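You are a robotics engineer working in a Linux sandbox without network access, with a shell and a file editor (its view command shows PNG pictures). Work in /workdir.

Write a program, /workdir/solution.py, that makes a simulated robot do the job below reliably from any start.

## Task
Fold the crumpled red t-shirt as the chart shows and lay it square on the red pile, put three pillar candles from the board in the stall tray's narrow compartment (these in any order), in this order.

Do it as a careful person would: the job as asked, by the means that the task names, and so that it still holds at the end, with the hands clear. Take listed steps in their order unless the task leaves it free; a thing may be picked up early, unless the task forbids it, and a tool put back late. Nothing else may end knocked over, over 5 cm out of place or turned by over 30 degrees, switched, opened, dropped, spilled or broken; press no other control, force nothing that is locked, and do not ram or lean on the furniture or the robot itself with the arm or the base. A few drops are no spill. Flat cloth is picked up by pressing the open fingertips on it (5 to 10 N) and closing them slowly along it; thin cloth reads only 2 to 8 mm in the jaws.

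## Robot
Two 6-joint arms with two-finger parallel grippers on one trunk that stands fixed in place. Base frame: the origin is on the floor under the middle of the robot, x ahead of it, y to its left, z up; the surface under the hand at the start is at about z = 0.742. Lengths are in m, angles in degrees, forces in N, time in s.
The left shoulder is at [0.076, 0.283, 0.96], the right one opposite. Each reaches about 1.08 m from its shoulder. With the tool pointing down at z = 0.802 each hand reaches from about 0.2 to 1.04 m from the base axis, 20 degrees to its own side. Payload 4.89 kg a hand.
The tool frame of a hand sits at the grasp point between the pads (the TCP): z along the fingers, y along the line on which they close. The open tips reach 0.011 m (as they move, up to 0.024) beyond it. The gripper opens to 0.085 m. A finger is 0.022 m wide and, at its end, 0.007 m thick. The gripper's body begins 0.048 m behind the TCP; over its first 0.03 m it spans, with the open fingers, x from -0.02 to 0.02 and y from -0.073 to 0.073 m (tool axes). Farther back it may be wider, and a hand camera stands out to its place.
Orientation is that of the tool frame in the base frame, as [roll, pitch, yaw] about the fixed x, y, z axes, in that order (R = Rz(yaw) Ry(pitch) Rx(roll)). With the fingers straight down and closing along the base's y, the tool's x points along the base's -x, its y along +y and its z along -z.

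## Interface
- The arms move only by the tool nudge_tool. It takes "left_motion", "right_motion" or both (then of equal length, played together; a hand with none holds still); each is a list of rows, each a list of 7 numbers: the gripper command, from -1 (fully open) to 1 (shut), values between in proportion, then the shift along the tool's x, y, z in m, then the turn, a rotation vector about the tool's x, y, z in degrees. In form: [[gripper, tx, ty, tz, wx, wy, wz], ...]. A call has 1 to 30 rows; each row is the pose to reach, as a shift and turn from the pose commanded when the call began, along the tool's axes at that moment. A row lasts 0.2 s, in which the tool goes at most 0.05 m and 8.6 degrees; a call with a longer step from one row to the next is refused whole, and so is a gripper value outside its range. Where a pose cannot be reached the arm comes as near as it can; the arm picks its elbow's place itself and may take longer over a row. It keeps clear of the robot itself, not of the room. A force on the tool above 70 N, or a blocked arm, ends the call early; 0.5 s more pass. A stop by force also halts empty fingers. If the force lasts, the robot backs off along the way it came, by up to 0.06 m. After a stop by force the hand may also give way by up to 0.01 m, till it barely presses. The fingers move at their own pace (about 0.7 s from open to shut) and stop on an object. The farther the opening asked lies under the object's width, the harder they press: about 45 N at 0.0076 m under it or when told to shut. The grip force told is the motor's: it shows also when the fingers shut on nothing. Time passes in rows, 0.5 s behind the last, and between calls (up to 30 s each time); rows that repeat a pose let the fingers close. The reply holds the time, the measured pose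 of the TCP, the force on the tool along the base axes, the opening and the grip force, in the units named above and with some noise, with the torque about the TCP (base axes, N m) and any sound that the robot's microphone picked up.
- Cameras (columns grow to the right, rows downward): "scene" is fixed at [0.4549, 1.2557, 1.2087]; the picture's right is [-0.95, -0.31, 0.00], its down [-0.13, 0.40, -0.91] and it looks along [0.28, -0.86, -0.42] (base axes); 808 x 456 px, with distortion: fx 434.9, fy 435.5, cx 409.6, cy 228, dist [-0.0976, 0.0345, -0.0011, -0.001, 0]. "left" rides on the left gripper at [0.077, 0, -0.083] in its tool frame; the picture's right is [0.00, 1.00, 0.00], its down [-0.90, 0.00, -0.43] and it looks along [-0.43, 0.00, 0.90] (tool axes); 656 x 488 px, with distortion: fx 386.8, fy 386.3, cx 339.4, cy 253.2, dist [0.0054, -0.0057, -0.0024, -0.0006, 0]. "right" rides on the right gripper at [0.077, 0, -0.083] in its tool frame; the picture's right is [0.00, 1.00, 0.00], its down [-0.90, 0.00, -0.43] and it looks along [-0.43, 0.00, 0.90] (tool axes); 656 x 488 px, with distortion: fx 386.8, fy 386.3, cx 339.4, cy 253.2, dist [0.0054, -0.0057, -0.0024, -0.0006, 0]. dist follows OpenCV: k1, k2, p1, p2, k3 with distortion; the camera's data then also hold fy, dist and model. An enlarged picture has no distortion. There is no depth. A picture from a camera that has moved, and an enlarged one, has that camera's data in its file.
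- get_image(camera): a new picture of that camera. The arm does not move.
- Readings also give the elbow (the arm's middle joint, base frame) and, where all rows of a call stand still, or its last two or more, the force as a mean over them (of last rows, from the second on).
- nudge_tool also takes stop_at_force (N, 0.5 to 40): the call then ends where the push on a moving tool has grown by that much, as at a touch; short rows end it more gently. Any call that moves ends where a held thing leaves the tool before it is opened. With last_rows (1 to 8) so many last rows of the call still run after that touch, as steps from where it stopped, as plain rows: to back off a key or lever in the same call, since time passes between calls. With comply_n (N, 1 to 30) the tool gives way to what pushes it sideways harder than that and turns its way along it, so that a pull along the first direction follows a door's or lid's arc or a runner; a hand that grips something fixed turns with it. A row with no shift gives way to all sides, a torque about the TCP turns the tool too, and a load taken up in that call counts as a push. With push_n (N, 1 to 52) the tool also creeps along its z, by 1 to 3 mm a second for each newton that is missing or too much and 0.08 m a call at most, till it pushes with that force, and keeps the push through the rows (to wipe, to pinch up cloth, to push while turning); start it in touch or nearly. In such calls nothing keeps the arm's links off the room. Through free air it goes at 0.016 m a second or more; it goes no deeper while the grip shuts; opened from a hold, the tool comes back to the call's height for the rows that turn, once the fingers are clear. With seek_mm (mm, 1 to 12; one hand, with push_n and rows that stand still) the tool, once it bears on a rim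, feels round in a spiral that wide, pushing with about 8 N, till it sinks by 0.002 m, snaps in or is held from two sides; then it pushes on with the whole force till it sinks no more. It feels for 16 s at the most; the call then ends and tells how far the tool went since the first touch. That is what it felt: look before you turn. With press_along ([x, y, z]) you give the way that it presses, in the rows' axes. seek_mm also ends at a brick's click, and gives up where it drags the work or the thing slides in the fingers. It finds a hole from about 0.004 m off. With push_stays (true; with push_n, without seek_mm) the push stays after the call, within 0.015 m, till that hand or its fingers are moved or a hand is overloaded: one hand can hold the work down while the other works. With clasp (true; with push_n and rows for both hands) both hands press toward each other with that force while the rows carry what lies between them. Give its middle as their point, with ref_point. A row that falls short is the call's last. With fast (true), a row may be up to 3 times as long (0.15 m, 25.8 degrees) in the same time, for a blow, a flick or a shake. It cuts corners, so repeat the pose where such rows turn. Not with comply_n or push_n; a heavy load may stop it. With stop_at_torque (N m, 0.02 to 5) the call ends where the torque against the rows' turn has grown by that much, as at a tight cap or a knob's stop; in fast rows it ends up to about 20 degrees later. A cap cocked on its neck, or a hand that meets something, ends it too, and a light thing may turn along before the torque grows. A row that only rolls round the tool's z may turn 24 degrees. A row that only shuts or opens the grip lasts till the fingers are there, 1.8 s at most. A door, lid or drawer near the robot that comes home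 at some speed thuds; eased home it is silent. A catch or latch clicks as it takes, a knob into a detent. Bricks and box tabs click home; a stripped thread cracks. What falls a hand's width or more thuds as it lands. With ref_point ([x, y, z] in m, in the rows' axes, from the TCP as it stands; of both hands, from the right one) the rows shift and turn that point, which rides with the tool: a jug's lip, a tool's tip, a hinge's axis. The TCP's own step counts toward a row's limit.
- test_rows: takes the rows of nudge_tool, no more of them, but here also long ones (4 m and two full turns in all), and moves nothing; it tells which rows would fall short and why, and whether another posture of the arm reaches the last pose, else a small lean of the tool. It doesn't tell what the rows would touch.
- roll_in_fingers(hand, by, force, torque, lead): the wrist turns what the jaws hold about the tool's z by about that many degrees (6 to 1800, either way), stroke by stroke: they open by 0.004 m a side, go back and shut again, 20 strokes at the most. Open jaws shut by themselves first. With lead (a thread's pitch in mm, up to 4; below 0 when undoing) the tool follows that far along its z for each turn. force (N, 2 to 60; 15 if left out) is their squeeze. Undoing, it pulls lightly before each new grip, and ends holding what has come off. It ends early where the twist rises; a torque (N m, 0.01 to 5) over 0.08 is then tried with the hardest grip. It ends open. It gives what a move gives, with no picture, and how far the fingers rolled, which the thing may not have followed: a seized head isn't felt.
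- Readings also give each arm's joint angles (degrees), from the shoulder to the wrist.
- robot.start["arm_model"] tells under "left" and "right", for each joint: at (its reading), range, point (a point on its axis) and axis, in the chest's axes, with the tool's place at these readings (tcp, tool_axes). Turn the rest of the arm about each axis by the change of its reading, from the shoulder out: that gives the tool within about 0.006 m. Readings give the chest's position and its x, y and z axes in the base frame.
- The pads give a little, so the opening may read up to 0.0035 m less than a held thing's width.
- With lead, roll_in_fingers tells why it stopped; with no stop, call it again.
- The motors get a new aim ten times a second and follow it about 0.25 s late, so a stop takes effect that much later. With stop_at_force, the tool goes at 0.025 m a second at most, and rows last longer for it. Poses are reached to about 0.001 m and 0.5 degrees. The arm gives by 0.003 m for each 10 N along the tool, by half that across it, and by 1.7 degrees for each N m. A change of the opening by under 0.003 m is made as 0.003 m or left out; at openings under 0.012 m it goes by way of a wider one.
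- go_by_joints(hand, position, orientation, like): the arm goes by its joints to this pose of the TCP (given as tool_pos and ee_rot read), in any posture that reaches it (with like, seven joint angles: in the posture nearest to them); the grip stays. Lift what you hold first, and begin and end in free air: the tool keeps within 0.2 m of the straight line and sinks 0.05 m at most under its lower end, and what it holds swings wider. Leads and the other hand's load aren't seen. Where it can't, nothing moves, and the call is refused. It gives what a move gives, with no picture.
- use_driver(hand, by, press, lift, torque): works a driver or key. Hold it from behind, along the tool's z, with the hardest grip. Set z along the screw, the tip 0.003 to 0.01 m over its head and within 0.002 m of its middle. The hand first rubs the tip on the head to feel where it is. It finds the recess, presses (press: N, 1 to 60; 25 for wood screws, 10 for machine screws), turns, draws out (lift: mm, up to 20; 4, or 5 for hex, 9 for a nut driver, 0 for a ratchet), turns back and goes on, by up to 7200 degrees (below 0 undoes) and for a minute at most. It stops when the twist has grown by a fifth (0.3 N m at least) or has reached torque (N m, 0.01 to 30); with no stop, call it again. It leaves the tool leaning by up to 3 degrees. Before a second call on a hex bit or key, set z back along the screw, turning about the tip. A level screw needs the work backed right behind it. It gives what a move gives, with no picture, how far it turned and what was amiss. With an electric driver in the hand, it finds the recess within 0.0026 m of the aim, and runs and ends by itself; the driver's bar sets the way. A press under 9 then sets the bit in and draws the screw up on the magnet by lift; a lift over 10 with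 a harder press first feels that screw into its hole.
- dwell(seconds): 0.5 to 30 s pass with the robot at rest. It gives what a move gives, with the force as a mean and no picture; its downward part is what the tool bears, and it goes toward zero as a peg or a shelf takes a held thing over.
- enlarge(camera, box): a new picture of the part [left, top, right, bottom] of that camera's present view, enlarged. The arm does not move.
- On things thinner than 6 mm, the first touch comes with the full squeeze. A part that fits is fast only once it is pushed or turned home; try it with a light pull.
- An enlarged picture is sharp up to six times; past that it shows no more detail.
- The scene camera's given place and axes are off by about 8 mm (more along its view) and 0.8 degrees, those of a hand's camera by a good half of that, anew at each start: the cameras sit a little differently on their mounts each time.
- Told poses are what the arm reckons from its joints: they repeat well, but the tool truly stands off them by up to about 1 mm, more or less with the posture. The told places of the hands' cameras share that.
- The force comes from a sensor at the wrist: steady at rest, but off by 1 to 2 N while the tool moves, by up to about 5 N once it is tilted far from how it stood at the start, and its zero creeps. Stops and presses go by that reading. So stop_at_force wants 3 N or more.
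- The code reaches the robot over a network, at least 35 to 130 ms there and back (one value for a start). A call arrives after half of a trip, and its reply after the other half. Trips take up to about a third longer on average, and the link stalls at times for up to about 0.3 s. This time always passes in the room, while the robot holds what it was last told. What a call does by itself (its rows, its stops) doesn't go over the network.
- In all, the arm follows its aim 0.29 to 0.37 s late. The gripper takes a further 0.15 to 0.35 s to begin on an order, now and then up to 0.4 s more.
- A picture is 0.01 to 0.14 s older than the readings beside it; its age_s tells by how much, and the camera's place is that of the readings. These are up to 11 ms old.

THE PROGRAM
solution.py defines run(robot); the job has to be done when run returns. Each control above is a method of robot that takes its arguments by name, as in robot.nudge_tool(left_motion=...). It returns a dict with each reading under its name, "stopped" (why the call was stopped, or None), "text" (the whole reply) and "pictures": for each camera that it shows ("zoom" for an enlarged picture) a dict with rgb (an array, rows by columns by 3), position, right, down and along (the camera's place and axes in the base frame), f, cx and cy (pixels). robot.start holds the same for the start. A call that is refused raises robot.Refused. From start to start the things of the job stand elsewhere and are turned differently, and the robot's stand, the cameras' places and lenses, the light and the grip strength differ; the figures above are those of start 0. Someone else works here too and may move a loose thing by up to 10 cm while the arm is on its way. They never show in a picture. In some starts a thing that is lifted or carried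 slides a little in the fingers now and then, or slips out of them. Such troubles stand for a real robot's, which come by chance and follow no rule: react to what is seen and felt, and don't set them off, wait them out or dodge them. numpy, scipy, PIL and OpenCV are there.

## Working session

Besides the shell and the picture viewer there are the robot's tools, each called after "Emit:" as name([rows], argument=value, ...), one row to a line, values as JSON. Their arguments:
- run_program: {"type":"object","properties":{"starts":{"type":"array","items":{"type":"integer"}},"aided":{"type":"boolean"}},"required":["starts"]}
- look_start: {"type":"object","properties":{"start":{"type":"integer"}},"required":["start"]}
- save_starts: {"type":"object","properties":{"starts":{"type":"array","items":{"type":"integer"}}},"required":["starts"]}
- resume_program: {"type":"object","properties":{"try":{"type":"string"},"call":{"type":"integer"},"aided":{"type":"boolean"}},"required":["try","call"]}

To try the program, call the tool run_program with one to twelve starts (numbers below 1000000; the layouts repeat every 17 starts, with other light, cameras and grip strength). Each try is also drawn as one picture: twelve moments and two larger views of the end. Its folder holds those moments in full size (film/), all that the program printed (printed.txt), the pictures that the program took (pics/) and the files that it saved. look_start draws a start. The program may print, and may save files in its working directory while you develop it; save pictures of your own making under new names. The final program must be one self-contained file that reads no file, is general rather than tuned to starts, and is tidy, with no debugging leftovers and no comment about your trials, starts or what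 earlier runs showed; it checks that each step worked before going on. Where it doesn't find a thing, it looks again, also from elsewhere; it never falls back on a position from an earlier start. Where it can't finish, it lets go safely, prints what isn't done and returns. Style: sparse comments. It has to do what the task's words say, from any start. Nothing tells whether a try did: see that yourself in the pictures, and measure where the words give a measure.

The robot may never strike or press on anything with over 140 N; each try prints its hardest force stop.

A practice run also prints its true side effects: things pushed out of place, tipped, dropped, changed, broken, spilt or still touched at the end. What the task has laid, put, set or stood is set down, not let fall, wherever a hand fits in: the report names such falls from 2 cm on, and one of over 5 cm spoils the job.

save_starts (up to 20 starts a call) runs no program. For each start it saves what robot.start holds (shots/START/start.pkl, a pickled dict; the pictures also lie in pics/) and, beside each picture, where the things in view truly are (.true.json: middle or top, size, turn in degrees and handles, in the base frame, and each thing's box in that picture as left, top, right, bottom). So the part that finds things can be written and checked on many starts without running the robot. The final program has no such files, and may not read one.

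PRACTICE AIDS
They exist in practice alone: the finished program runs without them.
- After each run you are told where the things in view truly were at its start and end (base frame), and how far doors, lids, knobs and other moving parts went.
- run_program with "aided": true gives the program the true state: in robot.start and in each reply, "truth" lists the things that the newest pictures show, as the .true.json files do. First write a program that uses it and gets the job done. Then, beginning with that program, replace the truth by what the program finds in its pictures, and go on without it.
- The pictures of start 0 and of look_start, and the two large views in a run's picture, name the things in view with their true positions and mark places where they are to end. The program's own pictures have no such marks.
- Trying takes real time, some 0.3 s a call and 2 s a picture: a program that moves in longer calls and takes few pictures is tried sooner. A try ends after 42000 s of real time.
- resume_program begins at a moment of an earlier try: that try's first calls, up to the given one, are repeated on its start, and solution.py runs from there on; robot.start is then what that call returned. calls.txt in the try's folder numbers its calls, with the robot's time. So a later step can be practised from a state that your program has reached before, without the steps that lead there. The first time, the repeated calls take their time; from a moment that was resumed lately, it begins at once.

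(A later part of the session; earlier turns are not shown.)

View /tmp/a.png

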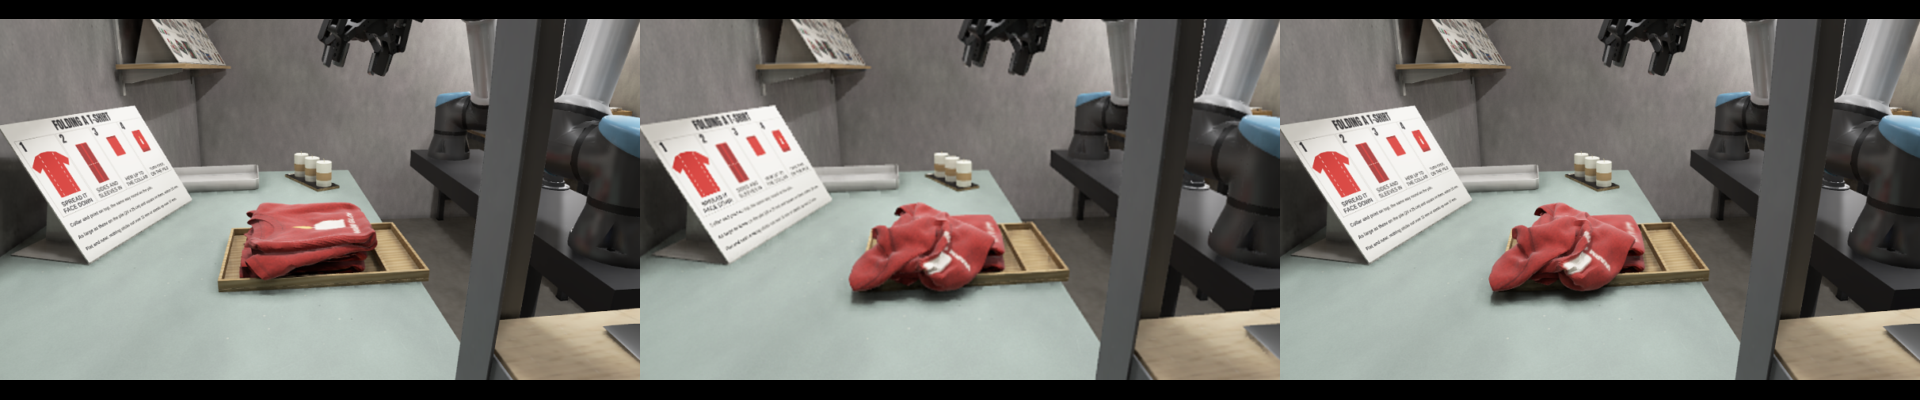

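```bash
cd /workdir && wc -l src/*.py && cat src/10_geometry.py src/20_views.py src/30_arms.py
```

```text
  174 src/10_geometry.py
  119 src/20_views.py
   74 src/30_arms.py
  186 src/40_scene.py
  154 src/45_shirt.py
  216 src/50_layout.py
  115 src/60_routes.py
  121 src/70_worker.py
  248 src/80_folding.py
  155 src/85_stacking.py
  108 src/90_candles.py
 1670 total
"""Fold the red t-shirt, lay it on the pile, then stand three candles in the stall tray.

The chart's folds are made with the shirt face up: sides, sleeves and hem are tucked
under, so the packet has collar and print on top without being turned over.
"""
import contextlib
import itertools
from collections import namedtuple

import cv2
import numpy as np
from scipy import ndimage, optimize
from scipy.spatial.transform import Rotation

LEFT, RIGHT = HANDS = ('left', 'right')
OTHER = {LEFT: RIGHT, RIGHT: LEFT}
SIDE = {LEFT: 1.0, RIGHT: -1.0}
ARM_BASE = {hand: np.array([0.06, 0.42 * SIDE[hand], 0.96]) for hand in HANDS}
UP = np.array([0.0, 0.0, 1.0])
TIP = 0.024  # shut fingertips beyond the TCP
FULL_OPEN = 0.085

Pose = namedtuple('Pose', 'tip R')


class Setback(Exception):
    """A step did not work."""


# ---------------------------------------------------------------- geometry

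def length(v):
    return np.linalg.norm(v, axis=-1)


def unit(v):
    v = np.asarray(v, float)
    return v / (length(v)[..., None] + 1e-12)


def dot(a, b):
    return (a * b).sum(-1)


def nearest(xy, spots):
    return length(np.asarray(xy)[..., None, :2] - np.reshape(spots, (-1, 2))).min(-1, initial=9.0)


def toward(degrees):
    return np.stack([np.cos(np.radians(degrees)), np.sin(np.radians(degrees))], -1)


def bearing(v):
    return np.degrees(np.arctan2(v[..., 1], v[..., 0]))


def wrap(degrees, period=360):
    return (degrees + period / 2) % period - period / 2


def at_height(xy, z):
    xy = np.asarray(xy, float)[..., :2]
    return np.concatenate([xy, np.zeros_like(xy[..., :1]) + np.asarray(z)[..., None]], -1)


def turned(rotvec):
    rotvec = np.asarray(rotvec, float)
    matrices = Rotation.from_rotvec(rotvec.reshape(-1, 3), degrees=True).as_matrix()
    return matrices.reshape(rotvec.shape + (3,))


def turn_between(R0, R1):
    return Rotation.from_matrix(R0.T @ R1).as_rotvec(degrees=True)


def tool(yaw, ahead=0.0, aside=0.0):
    """Fingers down, closing across `yaw`, their tips leaning ahead along it and to its left."""
    yaw, ahead, aside = np.broadcast_arrays(yaw, ahead, aside)
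    lean = turned(np.stack([aside, -ahead, 0 * yaw], -1))
    return turned(yaw[..., None] * UP) @ lean @ np.diag([-1.0, 1.0, -1.0])


class Place(namedtuple('Place', 'xy heading')):
    """A frame on the table; its own coordinates are (ahead, left)."""

    def point(self, ahead, left=0.0):
        return (self.xy + np.asarray(ahead)[..., None] * toward(self.heading)
                + np.asarray(left)[..., None] * toward(self.heading + 90))

    def local(self, xy):
        offset = np.asarray(xy)[..., :2] - self.xy
        return dot(offset, toward(self.heading)), dot(offset, toward(self.heading + 90))

    def shifted(self, ahead, left=0.0, turn=0.0):
        return Place(self.point(ahead, left), self.heading + turn)


def between(left, right):
    """The place that has these two spots at its sides, and how far they are from it."""
    return Place((left + right) / 2, wrap(bearing(left - right) - 90)), length(left - right) / 2


# ---------------------------------------------------------------- arm model

BALL_RADII = np.array([0.02, 0.045, 0.025, 0.025, 0.028, 0.046, 0.045, 0.049, 0.056, 0.066,
                       0.066, 0.054, 0.054, 0.054, 0.054, 0.109, 0.092, 0.064, 0.06])
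PARK = {hand: Pose(np.array([0.37, 0.48 * SIDE[hand], 1.15]), tool(0)) for hand in HANDS}


def outward(hand, xy):
    return bearing(np.asarray(xy)[..., :2] - ARM_BASE[hand][:2])


def distance_from(hand, xy):
    return length(np.asarray(xy)[..., :2] - ARM_BASE[hand][:2])


def nearer_hand(xy):
    return min(HANDS, key=lambda hand: abs(distance_from(hand, xy) - 0.6))


def posture(hand, pose):
    """Azimuth, reach and height of the wrist, then its pitch, bend and roll."""
    x, y, z = np.moveaxis(pose.R, -1, 0)
    wrist = pose.tip - 0.266 * z - ARM_BASE[hand]
    offset = np.arcsin(0.134 / np.maximum(length(wrist[..., :2]), 0.134))
    azimuth = bearing(wrist) + SIDE[hand] * np.degrees(offset)
    out, across = at_height(toward(azimuth), 0), at_height(toward(azimuth + 90), 0)
    link = unit(np.cross(z, across))
    wrist = wrist - 0.1 * link
    angles = np.degrees([np.arctan2(link[..., 2], dot(link, out)),
                         np.arcsin(np.clip(dot(z, across), -1, 1)),
                         np.arctan2(dot(link, y), -dot(link, x))])
    return np.stack([azimuth, dot(wrist, out), wrist[..., 2], *angles], -1)


def pose_of(hand, q):
    out, across = at_height(toward(q[0]), 0), at_height(toward(q[0] + 90), 0)
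    (cp, sp), (cb, sb), (cr, sr) = toward(q[3:])
    link = cp * out + sp * UP
    z = cb * np.cross(across, link) + sb * across
    x = -cr * link - sr * np.cross(z, link)
    wrist = ARM_BASE[hand] + q[1] * out + q[2] * UP - 0.134 * SIDE[hand] * across
    return Pose(wrist + 0.1 * link + 0.266 * z, np.stack([x, np.cross(z, x), z], 1))


def arm_shape(hand, pose):
    """Balls that cover hand and forearm, and how far the arm is from its own limits."""
    azimuth, reach, height, pitch, bend, roll = np.moveaxis(posture(hand, pose), -1, 0)
    x, y, z = np.moveaxis(pose.R, -1, 0)
    base, tip = ARM_BASE[hand], pose.tip + 0 * z
    inward = at_height(toward(azimuth - 90 * SIDE[hand]), 0)
    span = np.hypot(reach, height)
    bent = np.clip(span, 0.05, 0.8169)
    rise = np.arctan2(height, reach) + np.arccos((0.027 + bent ** 2) / (0.85 * bent) - 1e-4)
    elbow = base + 0.425 * at_height(np.cos(rise)[..., None] * toward(azimuth), np.sin(rise))
    wrist = base + at_height(reach[..., None] * toward(azimuth), height)
    body = tip - 0.079 * z
    balls = np.stack([tip - 0.022 * z, body, body + 0.04 * y, body - 0.04 * y,
                      tip - 0.114 * z + 0.082 * x, tip - 0.144 * z, tip - 0.204 * z, tip - 0.28 * z,
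                      wrist + 0.134 * inward, wrist + 0.07 * inward, wrist - 0.02 * inward,
                      *[wrist + f * (elbow - wrist) for f in (0.2, 0.4, 0.6, 0.8)],
                      *[elbow + 0.138 * inward + f * (base - elbow) for f in (0, 0.17, 0.36, 0.58)]], -2)
    off_stand = length(np.maximum(balls[..., :11, ::2] - (0.2, 0.8), 0)).min(-1) - 0.06
    margin = np.minimum.reduce([0.809 - span, span - 0.21, reach - 0.08, off_stand,
                                length(tip - 0.266 * z - base) - 0.3,
                                (165 - abs(roll)) / 500, (65 - abs(bend)) / 500,
                                (85 - abs(pitch - 40)) / 500])
    return balls, margin


def arms_gap(balls, others):
    apart = length(balls[..., :, None, :] - others[..., None, :, :])
    return (apart - BALL_RADII[:, None] - BALL_RADII).min((-1, -2))


# ---------------------------------------------------------------- pictures

class Grid:
    """Square cells about a place; rows run ahead and columns to the left."""

    def __init__(self, place, ahead, left, cell):
        self.place, self.cell = place.shifted(-ahead, -left), cell
        self.shape = round(2 * ahead / cell) + 1, round(2 * left / cell) + 1
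        self.xy = self.place.point(*np.indices(self.shape) * cell)

    def index(self, xy):
        return np.stack(self.place.local(xy)) / self.cell

    def sample(self, image, xy):
        index = self.index(xy)
        values = ndimage.map_coordinates(image, index.reshape(2, -1), float, 1, 'nearest')
        return values.reshape(index.shape[1:])

    def depth(self, mask):
        """Distance to the mask's outline, positive inside."""
        inside, outside = (ndimage.distance_transform_edt(m) for m in (mask, ~mask))
        return self.cell * np.where(mask, inside - 0.5, 0.5 - outside)

    def outline(self, mask):
        """Anticlockwise, seen from above."""
        contours = cv2.findContours(mask.astype(np.uint8), cv2.RETR_EXTERNAL, cv2.CHAIN_APPROX_NONE)[0]
        columns, rows = max(contours, key=len)[:, 0].T
        return self.xy[rows, columns]


Colours = namedtuple('Colours', 'shown light warm table wood red')


class View:
    """A hand camera's picture; `mount` corrects its place and `tint` makes the table grey."""

    def __init__(self, picture, mount=np.zeros(6), tint=np.ones(3)):
        self.rgb, self.tint = picture['rgb'], tint
        self.K = np.array([[picture['f'], 0, picture['cx']],
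                           [0, picture.get('fy', picture['f']), picture['cy']], [0, 0, 1]])
        self.dist = np.array(picture.get('dist', np.zeros(5)), float)
        axes = np.stack([picture['right'], picture['down'], picture['along']], 1)
        self.eye = picture['position'] + axes @ mount[:3]
        self.axes = axes @ turned(mount[3:])

    def project(self, points):
        x, y, z = np.moveaxis((points - self.eye) @ self.axes, -1, 0)
        x, y = x / np.maximum(z, 1e-3), y / np.maximum(z, 1e-3)
        r2 = x * x + y * y
        k1, k2, p1, p2, k3 = self.dist
        gain = 1 + r2 * (k1 + r2 * (k2 + r2 * k3))
        bent = np.stack([x * gain + 2 * p1 * x * y + p2 * (r2 + 2 * x * x),
                         y * gain + 2 * p2 * x * y + p1 * (r2 + 2 * y * y)], -1)
        return np.where(r2[..., None] < 2, bent * self.K.diagonal()[:2] + self.K[:2, 2], -1e3)

    def bearings(self, pixels):
        flat = cv2.undistortPoints(np.array(pixels, float).reshape(-1, 1, 2), self.K, self.dist)
        return unit(at_height(flat[:, 0], 1))

    def shows(self, points):
        """Inside the picture and clear of the open fingers."""
        u, v = np.moveaxis(self.project(points), -1, 0)
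        rows, columns = self.rgb.shape[:2]
        fingers = (v > 0.61 * rows) & (abs(u - self.K[0, 2]) > 0.17 * columns)
        return (u > 1) & (u < columns - 2) & (v > 1) & (v < 0.9 * rows) & ~fingers

    def colours(self, points):
        pixels = self.project(points).astype(np.float32)
        smooth = cv2.GaussianBlur(self.rgb.astype(np.float32), (0, 0), 0.6)
        r, g, b = np.moveaxis((cv2.remap(smooth, pixels, None, cv2.INTER_LINEAR) + 4) / self.tint, -1, 0)
        warm, blue, shown = np.log(r / g), np.log(b / g), self.shows(points)
        return Colours(shown, g, warm,
                       shown & (abs(warm) < 0.035) & (abs(blue) < 0.04) & (g > 65) & (g < 240),
                       shown & (warm > 0.08) & (blue < -0.1) & (warm < -2.2 * blue) & (g > 30),
                       shown & (warm > 0.4) & (warm > -2.2 * blue) & (r > 30))


def table_tint(pictures):
    """The commonest tint among the bright pixels."""
    pixels = np.concatenate([cv2.blur(p['rgb'], (5, 5))[::4, ::4].reshape(-1, 3) for p in pictures]) + 4.0
    bright = pixels[pixels[:, 1] > max(125, np.median(pixels[:, 1]))]
    tints = bright / bright[:, 1:2]
    tint = np.median(tints, 0)
    return np.median(tints[length(tints - tint) < 0.03], 0)


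def fit_mounts(shots):
    """Correct both cameras' mounts so that rays to matched features meet."""
    sift, seen = cv2.SIFT_create(contrastThreshold=0.015), []
    for hand, picture in shots:
        view = View(picture)
        keys, codes = sift.detectAndCompute(cv2.cvtColor(view.rgb, cv2.COLOR_RGB2GRAY), None)
        if len(keys) > 20:
            rays = view.bearings(np.array([key.pt for key in keys]) - 0.25)
            keep = view.shows(view.eye + rays @ view.axes.T)
            seen.append((HANDS.index(hand), view, rays[keep], codes[keep]))
    pairs = []
    for a, b in itertools.combinations(seen, 2):
        matches = [(m[0].queryIdx, m[0].trainIdx) for m in cv2.BFMatcher().knnMatch(a[3], b[3], k=2)
                   if len(m) == 2 and m[0].distance < 0.75 * m[1].distance]
        if len(matches) >= 6:
            pairs.append([(s[0], s[1], s[2][list(picks)]) for s, picks in zip((a, b), zip(*matches))])
    spread = np.array([0.004] * 3 + [0.4] * 3)

    def misses(x, scale):
        mounts, errors = x.reshape(2, 6) * spread, [x]
        for pair in pairs:
            a, b = (rays @ (view.axes @ turned(mounts[i, 3:])).T for i, view, rays in pair)
            base = unit(np.subtract(*(view.eye + view.axes @ mounts[i, :3] for i, view, _ in pair)))
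            miss = np.cross(a, b) @ base / np.hypot(length(np.cross(a, base)), length(np.cross(b, base)))
            errors.append(np.tanh(miss / scale))
        return np.concatenate(errors)

    x = np.zeros(12)
    for scale in (0.015, 0.005, 0.0015):
        x = optimize.least_squares(misses, x, args=(scale,), max_nfev=20).x
    return dict(zip(HANDS, x.reshape(2, 6) * spread))


# ---------------------------------------------------------------- moving

Step = namedtuple('Step', 'path opening speed rows', defaults=((), None, 0.2, 1))


def blend(a, b, share):
    return Pose(a.tip + share * (b.tip - a.tip), a.R @ turned(share * turn_between(a.R, b.R)))


def moved(poses, shift):
    return {hand: Pose(pose.tip + shift, pose.R) for hand, pose in poses.items()}


class Arms:
    def __init__(self, robot):
        self.robot, self.reading = robot, robot.start
        self.opening = {hand: self.width(hand) for hand in HANDS}

    def pose(self, hand):
        R = Rotation.from_euler('xyz', self.reading[hand + '_ee_rot'], degrees=True).as_matrix()
        return Pose(self.reading[hand + '_tool_pos'] + TIP * R[:, 2], R)

    def poses(self, hands=HANDS):
        return {hand: self.pose(hand) for hand in hands}

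    def width(self, hand):
        return self.reading[hand + '_gripper_width']

    def grips(self, hand):
        return self.width(hand) > self.opening[hand] + (0.003 if self.opening[hand] else 0.0008)

    def motion(self, rows):
        motion = {}
        for hand, now in self.poses(rows[0][0]).items():
            motion[hand + '_motion'] = [
                [float(np.clip(1 - 2 * opening[hand] / FULL_OPEN, -1, 1))]
                + (now.R.T @ (poses[hand].tip - TIP * poses[hand].R[:, 2] - now.tip) + TIP * UP).tolist()
                + turn_between(now.R, poses[hand].R).tolist() for poses, opening in rows]
        return motion

    def move(self, hands, *steps, **options):
        """Play the steps; tell whether a touch that was asked for ended them."""
        rows, poses, opening = [], self.poses(hands), self.opening
        for step in steps:
            if step.opening is not None:
                opening = {**opening, **dict.fromkeys(hands, step.opening)}
            path = [poses] + [{**poses, **stop} for stop in step.path or [{}]]
            times = np.cumsum([0] + [
                1e-6 + max(max(length(b[h].tip - a[h].tip) / step.speed,
                               length(turn_between(a[h].R, b[h].R)) / (190 * step.speed)) for h in hands)
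                for a, b in zip(path, path[1:])])
            count = max(step.rows, int(np.ceil(times[-1] / 0.2)))
            for at in np.interp(np.linspace(0, times[-1], count + 1)[1:], times, range(len(path))):
                i = min(int(at), len(path) - 2)
                rows.append(({h: blend(path[i][h], path[i + 1][h], at - i) for h in hands}, opening))
            poses = path[-1]
        for i in range(0, len(rows), 30):
            self.reading = self.robot.nudge_tool(**self.motion(rows[i:i + 30]), **options)
            self.opening = rows[i:i + 30][-1][1]
            stopped = self.reading['stopped']
            if stopped and 'stop_at_force' in options:
                return True
            if stopped:
                raise Setback(stopped)
        if 'push_n' not in options and self.short_of(poses):
            self.reading = self.robot.dwell(seconds=0.6)
            if self.short_of(poses):
                raise Setback('a pose was not reached')
        return False

    def short_of(self, poses):
        return any(length(self.pose(hand).tip - pose.tip) > 0.012 for hand, pose in poses.items())
```

```bash
cd /workdir && cat src/80_folding.py
```

```text
# ---------------------------------------------------------------- folding

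FIRM_PINCH = 0.0022
SLANT = 32  # of a held corner against the way that it is trailed
# The way of the hands that tuck a side: outward from its fold line, and height.
TUCK = [(-0.17, 0.18), (-0.17, 0.145), (-0.08, 0.065), (-0.04, 0.035), (0.005, 0.012)]
# The way of the hands that hold the shoulders: ahead, height and lean.
LAY_OUT = [(-0.288, 0.55, 0), (-0.438, 0.47, 0), (-0.166, 0.18, 20), (0, 0.012, 25), (0, 0.04, 25), (-0.03, 0.14, 20)]


class Folder(Worker):
    def __init__(self, robot):
        super().__init__(robot)
        self.slants, self.poor_ends = itertools.cycle([-SLANT, SLANT]), []

    def pair(self, place, ahead, half_span, height, lean=0.0, pinch=False):
        """A station of both hands side by side, closing along the place's heading."""
        tips = {h: at_height(place.point(ahead, SIDE[h] * half_span), self.bench.z + height) for h in HANDS}
        return Station(tips, place.heading + 90, lean * toward(place.heading), pinch)

    def pinch(self, above, down, opening, feel=False):
        arms, hands = self.arms, list(above[-1])
        self.travel(self.alone(above[-1]), opening)
        self.holding.update(hands)
        for _ in range(3):
            spots = {hand: down[-1][hand] for hand in hands}
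            if feel:
                arms.move(hands, Step([moved(spots, -0.015 * UP)], speed=0.025), stop_at_force=4)
            else:
                self.follow([{h: Pose(tip + (0.003 + 0.011 * abs(R[2, 0])) * UP, R) for h, (tip, R) in spots.items()}])
            arms.move(hands, Step(rows=3), push_n=6)
            if any(arms.pose(hand).tip[2] > spots[hand].tip[2] + 0.012 for hand in hands):
                raise Setback('the fingers came down on something else')
            with contextlib.suppress(Setback):
                arms.move(hands, Step(opening=0, rows=2), push_n=6)
                hands = [hand for hand in hands if arms.width(hand) < FIRM_PINCH]
            if not hands:
                return
            opening += 0.008
            arms.move(hands, Step(opening=0.015), Step([moved(arms.poses(hands), 0.03 * UP)]), Step(opening=opening))
        raise Setback('the cloth would not be pinched')

    def check_hold(self):
        if not all(map(self.arms.grips, self.holding)):
            raise Setback('the cloth is not in the fingers')

    def span(self):
        return length(self.arms.pose(LEFT).tip - self.arms.pose(RIGHT).tip)

    def see_cloth(self, close=False):
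        for _ in range(3):
            offsets = [(-0.03, 0)] if close else [(-0.14, 0), (0.12, 0)]
            cloth = Cloth(self.overlook(self.bench.shirt, 0.42 if close else 0.6, offsets), self.bench)
            shift, self.bench.shirt = length(cloth.middle - self.bench.shirt), cloth.middle
            if shift < 0.08:
                break
        return cloth

    def find_shirt(self):
        bench = self.bench
        for spot in (bench.shirt, plan_relay(bench), bench.heap, bench.board, bench.stall.tray.xy):
            bench.shirt = spot
            with contextlib.suppress(Setback):
                return self.see_cloth(close=length(spot - bench.heap) < 0.1)
        bench.shirt = bench.stall.pile.place.xy
        raise Setback('the shirt was not found')

    def corner(self, cloth, costs):
        """A hand, a sharp corner heading into the cloth, and ways to pinch it; by a rim, closing along it."""
        bench = self.bench
        inward, blunt = cloth.corners()
        spots = cloth.outline + 0.013 * inward
        unfit = excess(0.015 - np.minimum(bench.inside(spots), bench.off_tray(spots))[:, None], 0.005)
        costs = {h: costs[h] + 50 * blunt + unfit + reach_cost(h, spots[:, None], outward(h, spots[:, None]))
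                 for h in costs}
        hand = min(costs, key=lambda h: costs[h].min())
        spot, way_in = spots[costs[hand].argmin()], inward[costs[hand].argmin()]
        corner, off_rim, ways = Place(spot, bearing(way_in)), bench.clear(spot), []
        if abs(off_rim) < 0.05:
            around = toward(np.arange(0, 360, 30))
            way_in = np.sign(off_rim) * unit(bench.clear(spot + 0.015 * around) @ around)
        for twist in range(-60, 91, 30):
            xy = spot + max(0.022 + 0.024 * abs(toward(twist)[1]) - abs(off_rim), 0) * way_in
            ways.append((abs(twist) / 10, [Station({hand: at_height(xy, bench.z + z)}, bearing(way_in) + twist,
                                                   pinch=True) for z in (0.06, 0.012)]))
        return hand, corner, ways

    def trail(self, holder, corner, ways, place, slant):
        """Let the shirt hang from one corner, then drag its lowest part straight on the table."""
        def onward(yaw):
            return [Station({holder: at_height(xy, self.bench.z + z)}, yaw) for xy, z in points]

        points = [(plan_lift(self.bench, holder, corner.xy), TRAIL[0][1])]
        points += [(place.point(ahead), z) for ahead, z in TRAIL]
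        turn = wrap(place.heading + slant - corner.heading)
        above, down, *lift, lower, drag = self.route(*(
            (penalty + abs(wrap(more)) / 10,
             way + [Station({holder: way[0].tips[holder] + 0.2 * UP}, way[0].yaw)] + onward(way[0].yaw + turn + more))
            for penalty, way in ways for more in (0, -40, 40, -80, 80, -360 * np.sign(turn))), twists=[0])
        self.pinch(above, down, 0.04, feel=True)
        self.follow(*lift)
        self.check_hold()
        self.bench.shirt = place.xy
        self.follow(lower, drag, speed=0.12)
        self.check_hold()

    def lay_aside(self, holder):
        """Trail the shirt from this hand onto the free table."""
        place, xy = plan_trail(self.bench, holder)[1], self.arms.pose(holder).tip[:2]
        points = [(plan_lift(self.bench, holder, xy), TRAIL[0][1])]
        points += [(place.point(ahead), z) for ahead, z in TRAIL[:2] + [(0.12, 0.3), (0.16, 0.05)]]
        first, *legs = self.route([Station({holder: at_height(xy, self.bench.z + z)}, 0) for xy, z in points],
                                  twists=range(-60, 91, 30))
        self.travel(self.alone(first[-1]))
        self.bench.shirt = place.xy
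        self.follow(*legs)

    def take_far_end(self, hand, place):
        end = place.xy
        for _ in range(3):
            cloth = Cloth(self.overlook(end, 0.42, [(-0.03, 0)], hand), self.bench)
            distances = length(cloth.outline - place.point(0.5))
            aim, end = end, cloth.outline[distances.argmax()]
            if length(end - aim) < 0.1:
                break
        self.pinch(*self.route(*self.corner(cloth, {hand: -400 * distances})[2], twists=[0]), 0.04, feel=True)

    def draw(self, holder, place):
        """Stretch the shirt between the hands and draw what hangs from them onto the table."""
        def station(span, loose, ahead, height, back, higher):
            sleeve = at_height(place.point(ahead, -side * SLEEVE_GRIP), self.bench.z + height)
            to_hem = unit(at_height(place.point(back, side * (SLEEVE_TIP[1] + BODY)) - place.xy, higher))
            tips = {OTHER[holder]: sleeve, holder: sleeve + (span - loose) * to_hem}
            for tip in tips.values():
                under = Place(tip[:2], place.heading).point(*patch(-0.025, 0.06, 0.025, 0.01))
                tip[2] = max(tip[2], self.bench.z + self.bench.highest(under) + 0.015)
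            return Station(tips, place.heading, 30 * toward(place.heading + 40 * side))

        side = SIDE[holder]
        bar, stretch, *_ = self.route([station(self.span(), 0, *DRAW[0][1:])]
                                      + [station(DIAGONAL + 0.03, *step) for step in DRAW])
        self.travel(bar[-1], tether=self.span() + 0.005)
        self.arms.move(HANDS, Step(stretch, speed=0.025), stop_at_force=4)
        self.check_hold()
        self.bench.shirt = place.point(-0.17)
        *legs, up = self.route([station(self.span(), *step) for step in DRAW])
        self.poor_ends = [pose.tip[:2] for pose in up[-1].values() if self.span() < DIAGONAL - 0.026]
        self.follow(*legs)
        self.release(0.05, up)
        return place

    def unfurl(self, cloth, face_down=None):
        """Take the shirt by two opposite ends; a hand that reaches across turns it over."""
        slants = dict.fromkeys(HANDS, next(self.slants))
        barred = dict.fromkeys(HANDS, 30 * (nearest(cloth.outline, self.poor_ends) < 0.07))
        if face_down:
            slants = {h: SLANT * SIDE[h] for h in HANDS}
            barred = {h: 1000 * length(cloth.outline - face_down.point(HEM, -SIDE[h] * BODY)) for h in HANDS}
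        trails = {h: plan_trail(self.bench, h, slants[h]) for h in HANDS}
        holder, corner, ways = self.corner(cloth, {h: barred[h] + 2 * cost - 15 * place.local(cloth.middle)[0]
                                                   for h, (cost, place) in trails.items()})
        self.trail(holder, corner, ways, trails[holder][1], slants[holder])
        self.take_far_end(OTHER[holder], trails[holder][1])
        return self.draw(holder, plan_draw(self.bench, holder))

    def lay_out(self, collar, goal):
        """Lift the shirt by its shoulders and lay it down from the hem on; tell whether the arms could."""
        if collar.grips is None:
            return False
        (start, half), (end, taut) = between(*collar.grips), between(*goal.point(*collar.spots.T))
        midway = Place((start.point(-0.08) + end.point(LAY_OUT[0][0])) / 2, (start.heading + end.heading) / 2)
        stations = [self.pair(start, 0, half, 0.07), self.pair(start, 0, half, 0, pinch=True),
                    self.pair(start, -0.08, taut - 0.004, 0.42), self.pair(midway, 0, taut - 0.004, 0.52)]
        stations += [self.pair(end, ahead, taut - 0.004, height, lean) for ahead, height, lean in LAY_OUT]
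        try:
            above, down, *legs, clear, up = self.route(stations, twists=range(-75, 91, 15))
        except Setback:
            return False
        self.pinch(above, down, 0.03)
        self.follow(*legs[:3])
        self.check_hold()
        self.bench.shirt = goal.point(HEM / 2)
        self.follow(legs[3])
        self.follow(*legs[4:])
        self.release(0.03, clear, up)
        return True

    def spread(self, goal):
        """Bring the shirt to lie flat and face up; tell where, and which sides are untidy."""
        lays, expected, cloth = 0, None, self.find_shirt()
        for _ in range(14):
            collar = cloth.collar(expected)
            shirt, untidy = cloth.fit(collar.place if collar else expected) if lays else (None, [])
            if shirt and cloth.print_place(shirt):
                return shirt, untidy
            if shirt:
                lays, expected = 0, self.unfurl(cloth, face_down=shirt)
            elif collar and lays < 2 and self.lay_out(collar, goal):
                lays, expected = lays + 1, goal
            else:
                lays, expected = 0, self.unfurl(cloth)
            cloth = self.see_cloth()
        raise Setback('the shirt would not lie flat')

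    def tuck(self, shirt, side, drags, high):
        """Lift the shirt along a fold line and lay it down again over its hanging side and sleeve.

        A high lift also lets the other side drop open.
        """
        def station(hands, place, out, height, stretch=0.003, pinch=False):
            spots = place.point(grips + (stretch, -stretch), side * (FOLD_LINE + out))
            return Station(dict(zip(hands, at_height(spots, self.bench.z + height))), place.heading, pinch=pinch)

        grips, after = np.array(TUCK_GRIPS), after_tuck(shirt, side, drags)
        grips[1] += np.clip(0.012 - self.bench.inside(shirt.point(grips[1], side * FOLD_LINE)), 0, 0.07)
        lifts = [(60 * high, [])] + high * [(0, [(-0.25, 0.4), (-0.37, 0.37)]), (20, [(-0.25, 0.4), (-0.3, 0.33)])]
        above, down, lift, *lay, clear, up = self.route(*((penalty, [
            station(hands, shirt, 0, 0.07, 0), station(hands, shirt, 0, 0, 0, True),
            *(station(hands, shirt, *spot) for spot in swing_out + TUCK),
            *(station(hands, after, *spot) for spot in ((-0.015, 0.006), (0.01, 0.014), (0, 0.14)))])
            for hands in (HANDS, HANDS[::-1]) for penalty, swing_out in lifts))
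        self.pinch(above, down, 0.032)
        self.follow(lift)
        self.check_hold()
        self.bench.shirt = after.point(HEM / 2)
        self.follow(*lay)
        self.release(0.014, clear, up)
        return after

    def fold_sides(self):
        (shirt, untidy), tucked = self.spread(plan_layout(self.bench).flat), []
        for _ in range(7):
            if untidy:
                plan, tucked = plan_layout(self.bench, shirt, [(-untidy[0], untidy[0])]), []
            else:
                plan = plan_layout(self.bench, shirt, itertools.permutations({1, -1} - set(tucked)))
            expected = self.tuck(shirt, plan.side, plan.drags, bool(untidy))
            tucked.append(plan.side)
            cloth, caught = self.see_cloth(), untidy[1:]
            shirt, untidy = cloth.fit(expected, tucked)
            if not shirt or not cloth.print_place(shirt):
                break
            untidy = untidy or caught
            if len(tucked) == 2 and not untidy:
                return shirt, cloth.print_place(shirt)
        raise Setback('the sides did not fold neatly')
```

```bash
cd /workdir && cat src/40_scene.py src/45_shirt.py
```

```text
# ---------------------------------------------------------------- things on the table

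TRAY_HALF = (0.182, 0.122)
TRAY_RIM = 0.022
RIM_WIDTH = 0.006
COMPARTMENT = -0.144  # ahead of the tray's middle
NEAR_RIM = -0.179
PILE_TOP = 0.047
CANDLE_RADIUS = 0.0235
CANDLE_HEIGHT = 0.075
BOARD_TOP = 0.006
SHELF_DEPTH = 0.32  # of the shelves on the wall behind the table
SHELF_HEIGHT = 0.69
ROOM = Grid(Place(np.array([0.85, 0.1]), 0), 0.75, 1.1, 0.005)

Box = namedtuple('Box', 'place ahead left')
Stall = namedtuple('Stall', 'tray pile')


def tidy(mask, cells=1):
    return ndimage.binary_opening(ndimage.binary_closing(mask, iterations=cells), iterations=cells)


def blob(mask, weight):
    """The connected part of the mask that holds the most weight."""
    labels, count = ndimage.label(mask)
    sums = ndimage.sum(weight, labels, np.arange(1, count + 1))
    return labels == 1 + np.argmax(sums) if count and max(sums) > 0 else np.zeros_like(mask)


def hull(mask):
    corners = cv2.convexHull(np.int32(np.argwhere(mask)[:, ::-1]))
    return cv2.fillConvexPoly(np.zeros(mask.shape, np.uint8), corners, 1) > 0


def outside(box, xy):
    ahead, left = box.place.local(xy)
    return np.maximum(abs(ahead) - box.ahead, abs(left) - box.left)


def fit_box(outline, heading=None):
    """The box along most of an outline; it heads along its longer side unless told."""
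    middle, size, angle = cv2.minAreaRect(np.float32(outline))
    if heading is None:
        heading = angle + 90 * (size[1] > size[0])
    quarters = round((heading - angle) / 90)
    start = [*middle, angle + 90 * quarters, *np.roll(size, quarters) / 2]
    x = optimize.least_squares(lambda x: outside(Box(Place(x[:2], x[2]), *x[3:]), outline), start,
                               loss='soft_l1', f_scale=0.001, x_scale=[1, 1, 400, 1, 1]).x
    return Box(Place(x[:2], x[2]), *x[3:])


def agreed(views, grid, z, test, share=0.49):
    """The cells that pass the test in more than this share of the views that show them."""
    colours = [view.colours(at_height(grid.xy, z)) for view in views]
    return sum(test(c).astype(int) for c in colours) > share * sum(c.shown.astype(int) for c in colours)


def find_stall(views, grid, table_z, allowed):
    def filled(z, test):
        return ndimage.binary_fill_holes(tidy(agreed(views, grid, table_z + z, test), 2))

    wood = agreed(views, grid, table_z + TRAY_RIM, lambda c: c.wood)
    solid = filled(0.002, lambda c: c.wood | c.red) & filled(TRAY_RIM, lambda c: c.wood | c.red)
    tray = blob(tidy(solid & allowed, 3), wood)
    red = tray & filled(0.03, lambda c: c.red) & filled(0.04, lambda c: c.red)
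    pile = blob(red, red)
    if pile.sum() * grid.cell ** 2 < 0.03 or (tray & ~pile).sum() * grid.cell ** 2 < 0.005:
        return None
    place = fit_box(grid.outline(hull(tray))).place
    heading = wrap(place.heading + 180 * (place.local(grid.xy[pile].mean(0))[0] < 0))
    covered = filled(0.002, lambda c: c.red) | filled(TRAY_RIM, lambda c: c.red)
    whole = blob(solid & allowed & (grid.depth(hull(tray)) > -0.02), tray)
    rim = grid.outline(whole)
    rim = rim[(grid.sample(grid.depth(covered), rim) < -0.004)
              & (grid.sample(grid.depth(hull(tidy(whole & ~covered))), rim) < 0.002 + grid.cell)]
    if len(rim) * grid.cell < 0.2:
        return None
    box = fit_box(rim, heading)
    if abs(box.left - TRAY_HALF[1]) > 0.012 or box.ahead > TRAY_HALF[0] + 0.012:
        return None
    # The pile may hide the far rim.
    place = box.place.shifted(np.subtract(*TRAY_HALF) + box.left - box.ahead)
    return Stall(place, fit_box(grid.outline(pile), place.heading))


def find_candles(view, grid, top_z):
    """Middles of the bright discs of a candle's width at this height."""
    colours = view.colours(at_height(grid.xy, top_z))
    white = np.float32(np.log(colours.light) - abs(colours.warm - 0.06))
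    middle, contrasts = ndimage.median_filter(white, 7), []
    for spoke in toward(np.arange(0, 360, 15)) / grid.cell:
        inner, outer = (ndimage.shift(white, -spoke * radius, order=1, mode='nearest')
                        for radius in (CANDLE_RADIUS - 0.0055, CANDLE_RADIUS + 0.003))
        contrasts.append(np.clip(inner - outer, -0.12, 0.12 * (inner > middle - 0.2)) / 0.12)
    table = np.median(colours.light[colours.table]) if colours.table.any() else 150
    score = np.mean(contrasts, 0) * (middle > np.log(0.88 * table))
    score[(grid.depth(colours.shown) < CANDLE_RADIUS) | ndimage.median_filter(colours.wood, 9)] = 0
    labels, count = ndimage.label(score > 0.7)
    return [np.average(grid.xy[labels == i], 0, score[labels == i] - 0.7)
            for i in range(1, count + 1) if score[labels == i].max() > 0.82]


def distinct(spots):
    return [xy for i, xy in enumerate(spots) if nearest(xy, spots[:i]) > 1.5 * CANDLE_RADIUS]


def bare_table(views, z):
    bare = np.any([tidy(view.colours(at_height(ROOM.xy, z)).table, 2) for view in views], 0)
    if not bare.any():
        raise Setback('the table was not found')
    return blob(bare, bare)


class Bench:
    """What is known of the table: its top, what stands on it and how high."""

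    def __init__(self, views, z):
        self.z = z
        bare = bare_table(views, z)
        self.top = top = fit_box(ROOM.outline(hull(bare)))
        back = -np.sign(top.place.local(np.zeros(2))[1]) * top.left
        self.shelves = Box(top.place.shifted(0, back), top.ahead, SHELF_DEPTH)
        self.stall = find_stall(views, ROOM, z, self.inside(ROOM.xy) > 0.005)
        if self.stall is None:
            raise Setback('the stall tray was not found')
        things = (agreed(views, ROOM, z, lambda c: c.shown) & hull(bare) & ~bare
                  & (outside(Box(self.stall.tray, *TRAY_HALF), ROOM.xy) > 0.015))
        things = ndimage.binary_fill_holes(tidy(things, 2))
        things &= ROOM.depth(tidy(things, 4)) > -0.015
        red = tidy(agreed(views, ROOM, z + 0.02, lambda c: c.red), 2)
        shirt = blob(red & things, red)
        if not shirt.any():
            raise Setback('the shirt was not found')
        self.shirt = self.heap = ROOM.xy[shirt].mean(0)
        fine, off_red = Grid(Place(np.array([0.65, 0.0]), 0), 0.5, 0.8, 0.0025), -ROOM.depth(red)
        tops = [xy for view in views for xy in find_candles(view, fine, z + BOARD_TOP + CANDLE_HEIGHT)]
        tops = [xy for xy in tops if self.inside(xy) > -0.04 and ROOM.sample(off_red, xy) > 0.04]
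        if not tops:
            raise Setback('the candles were not found')
        self.candles = distinct(max(([xy for xy in tops if length(xy - one) < 0.2] for one in tops), key=len))
        self.board = np.mean(self.candles, 0)
        # Unknown things are taken to be about as tall as they are wide.
        unknown = np.clip(2.5 * ROOM.depth(things), 0, 0.3) * (length(ROOM.xy - self.shirt) > 0.21)
        self.relief = things * np.where(nearest(ROOM.xy, self.candles) < 0.06, BOARD_TOP, np.maximum(unknown, 0.038))
        self.update()

    def update(self, **changes):
        vars(self).update(changes)
        relief = np.where(nearest(ROOM.xy, self.candles) < CANDLE_RADIUS, BOARD_TOP + CANDLE_HEIGHT, self.relief)
        self.room, self.tall_room = -ROOM.depth(relief > 0), -ROOM.depth(relief > 0.04)
        heights = np.maximum.reduce([relief, TRAY_RIM * (self.off_tray(ROOM.xy) < 0),
                                     (PILE_TOP + 0.02) * (outside(self.stall.pile, ROOM.xy) < 0)])
        self.heights = self.z + ndimage.maximum_filter(heights, 5)

    def inside(self, xy):
        return -outside(self.top, xy)

    def off_tray(self, xy):
        return outside(Box(self.stall.tray, *TRAY_HALF), xy)

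    def off_things(self, xy):
        return ROOM.sample(self.room, xy)

    def off_tall(self, xy):
        return ROOM.sample(self.tall_room, xy)

    def clear(self, xy):
        return np.minimum(self.off_things(xy), self.off_tray(xy))

    def highest(self, xy):
        return ROOM.sample(self.heights, xy).max() - self.z

    def off_shelves(self, xy):
        return abs(self.shelves.place.local(xy)[1]) - self.shelves.left

    def headroom(self, balls):
        """Each ball's distance from what is under it, and from the shelves, which hang lower beside the table."""
        underside = np.vstack([-UP, at_height(0.75 * toward(np.arange(0, 360, 72)), -0.66)])
        points = balls[..., None, :] + BALL_RADII[:, None, None] * underside
        below = np.minimum(self.z + SHELF_HEIGHT - balls[..., 2],
                           self.shelves.ahead - abs(self.shelves.place.local(balls)[0]))
        return np.minimum((points[..., 2] - ROOM.sample(self.heights, points)).min(-1),
                          np.maximum(self.off_shelves(balls), below) - BALL_RADII)


# ---------------------------------------------------------------- the shirt's shape
# Its frame lies between the collar's two corners and heads from hem to collar.

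HEM = -0.472
PRINT = -0.163
DIAGONAL = 0.566  # from a hem corner to the other side's sleeve tip
SLEEVE_TIP = (-0.11, 0.255)
BODY = 0.172  # half widths
FOLDED = 0.098
FOLD_LINE = 0.092
SHOULDER = (-0.062, 0.14)
TUCK_GRIPS = (-0.06, -0.44)
TUCK_DRAG = 0.03
WAIST = -0.237
WAIST_GRIP = 0.057
PACKET = 0.12  # half length


def polyline(*corners, step=0.03):
    return np.concatenate([np.linspace(a, b, int(length(np.subtract(b, a)) / step) + 2)
                           for a, b in zip(corners, corners[1:])])


def mirrored(points):
    return np.concatenate([points, points * (1, -1)])


def patch(back, front, half_width, step=0.065):
    """Points all over a rectangle, as (ahead, left)."""
    axes = [np.linspace(a, b, int((b - a) / step) + 2) for a, b in ((back, front), (-half_width, half_width))]
    return np.reshape(np.meshgrid(*axes), (2, -1))


SLEEVE = polyline((-0.042, 0.157), SLEEVE_TIP, (-0.2, 0.195))
COLLAR = mirrored(polyline((-0.026, 0), (-0.022, 0.028), (-0.002, 0.054), (-0.042, 0.15), step=0.012))
TRUNK = mirrored(polyline((-0.24, BODY), (HEM, BODY), (HEM, 0)))

# Where to take the shoulders, left and right: on the table and in the flat shirt's frame.
Collar = namedtuple('Collar', 'place grips spots')


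def silhouette(tucked, untidy):
    points = np.concatenate([COLLAR, TRUNK, *(SLEEVE * (1, side) for side in tucked)])
    for side in tucked:
        points[side * points[:, 1] > FOLDED, 1] = side * FOLDED
    for side in untidy:
        points = points[side * points[:, 1] < (0.08 if -side in untidy else 0.01)]
    return points


class Cloth:
    """The shirt as seen from above."""

    def __init__(self, views, bench, on_pile=False):
        self.bench = bench
        self.grid = grid = Grid(Place(bench.shirt, 0), 0.5, 0.5, 0.002)
        red = agreed(views, grid, bench.z + 0.005 + (PILE_TOP + 0.013) * on_pile, lambda c: c.red, 0.9)
        red &= (on_pile | (bench.off_tray(grid.xy) > -0.005)) & (bench.off_tall(grid.xy) > -0.03)
        self.mask = ndimage.binary_fill_holes(blob(tidy(red), red))
        if self.mask.sum() * grid.cell ** 2 < 0.012:
            raise Setback('the shirt was not found')
        self.middle = grid.xy[self.mask].mean(0)
        self.depths = grid.depth(self.mask)
        self.outline = grid.outline(self.mask)
        self.printed = grid.xy[~red & (self.depths > 0.015)]

    def depth(self, xy):
        return self.grid.sample(self.depths, xy)

    def misses(self, place, shape):
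        points = place.point(*shape.T)
        return self.depth(points) * (self.bench.off_tray(points) > 0) * (self.bench.inside(points) > 0)

    def flat(self, near, tucked=(), untidy=()):
        """The shirt's place, if its outline is that of a flat one with these sides tucked."""
        shape = silhouette(tucked, untidy)
        place = near.shifted(*optimize.least_squares(lambda x: self.misses(near.shifted(*x), shape), np.zeros(3),
                                                     loss='soft_l1', f_scale=0.002, x_scale=[0.01, 0.01, 3]).x)
        misses, printed = abs(self.misses(place, shape)), self.print_place(place)
        if printed and np.any(abs(np.subtract(place.local(printed.xy), (PRINT, 0))) > (0.015, 0.025)):
            return None
        return place if np.quantile(misses, 0.8) < 0.015 and misses.max() < 0.04 else None

    def neat(self, shirt, side, tucked):
        """Whether a side has its shoulder whole, and its sleeve either open or all hidden."""
        shoulder = COLLAR[abs(side * COLLAR[:, 1] - 0.05) < 0.04]
        if abs(self.misses(shirt, shoulder) - 0.002).max() > 0.014:
            return False
        if not tucked:
            return self.depth(shirt.point(-0.12, side * 0.18)) > 0
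        ahead, left = shirt.local(self.outline)
        return np.max([ahead, HEM - 0.015 - ahead, side * left - FOLDED], 0)[side * left > 0].max() < 0.016

    def fit(self, near, tucked=()):
        """The flat shirt's place and its untidy sides."""
        last = tucked[-1] if tucked else 1
        for untidy in ([], [last], [-last], [1, -1]):
            shirt = self.flat(near, tucked, untidy)
            if shirt and all(self.neat(shirt, side, side in tucked) for side in (1, -1) if side not in untidy):
                return shirt, untidy
        return None, []

    def print_place(self, shirt):
        ahead, left = shirt.local(self.printed)
        points = self.printed[(abs(ahead - PRINT) < 0.1) & (abs(left) < 0.08)]
        if len(points) * self.grid.cell ** 2 < 0.001:
            return None
        middle = Place(points.mean(0), shirt.heading)
        ahead, left = middle.local(points)
        flame, text = ahead > ahead.max() - 0.035, ahead < ahead.min() + 0.022
        aside = left[flame].mean() - np.quantile(left[text], [0.02, 0.98]).mean()
        return middle.shifted(0, 0, np.degrees(np.arctan2(aside, ahead[flame].mean() - ahead[text].mean())))

    def collar(self, expected=None):
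        """Two corners of the outline with a hollow between them and a shoulder to either side."""
        line = ndimage.gaussian_filter1d(self.outline, 1.0, 0, mode='wrap')
        arc = np.cumsum(length(line - np.roll(line, 1, 0)))

        def at(s):
            return np.stack([np.interp(s, arc, part, period=arc[-1]) for part in line.T], -1)

        middle, half = (part.reshape(-1, 1) for part in np.meshgrid(arc, np.arange(0.05, 0.072, 0.002)))
        sides = np.array([SIDE[hand] for hand in HANDS])
        ends = middle + half * sides
        tips, shoulders = at(ends), at(ends + 0.095 * sides)
        across = tips[:, :1] - tips[:, 1:]
        place = Place(tips.mean(1, keepdims=True), bearing(across) - 90)
        turns = wrap(bearing(at(ends + 0.015) - tips) - bearing(tips - at(ends - 0.015)))
        drop, width = place.local(shoulders)
        misfit = (np.hstack([(length(across) - 0.112) / 0.01, (place.local(at(middle))[0] + 0.02) / 0.009,
                             np.minimum(turns - 70, 0) / 14, (drop + 0.04) / 0.025,
                             (width * sides - 0.14) / 0.012]) ** 2).sum(1)
        if expected:
            off = np.hstack([length(place.xy - expected.xy) / 0.05, wrap(place.heading - expected.heading) / 15])
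            misfit += np.minimum(dot(off, off) - 11, 0)
        best = misfit.argmin()
        self.misfit = misfit[best]
        if misfit[best] > 9:
            return None
        place = Place(place.xy[best, 0], wrap(place.heading[best, 0]))
        # A grip moves toward the collar to keep off other things.
        inward = np.linspace(0, 0.06, 5)[:, None]
        grips = at(ends[best] + (0.095 - inward) * sides) - 0.024 * toward(place.heading + 10 * sides)
        fit = np.minimum(self.bench.clear(grips), self.bench.inside(grips)) > 0.02
        spots = SHOULDER + inward[fit.argmax(0)] * toward(-67)
        return Collar(place, grips[fit.argmax(0), [0, 1]] if fit.any(0).all() else None, spots * [(1, 1), (1, -1)])

    def corners(self):
        """For each point of the outline, the way into the cloth and how blunt it is there."""
        cells = self.grid.xy[::2, ::2][self.mask[::2, ::2]]
        near = length(self.outline[:, None] - cells) < 0.045
        return unit(near @ cells / near.sum(1)[:, None] - self.outline), near.sum(1) / 400
```

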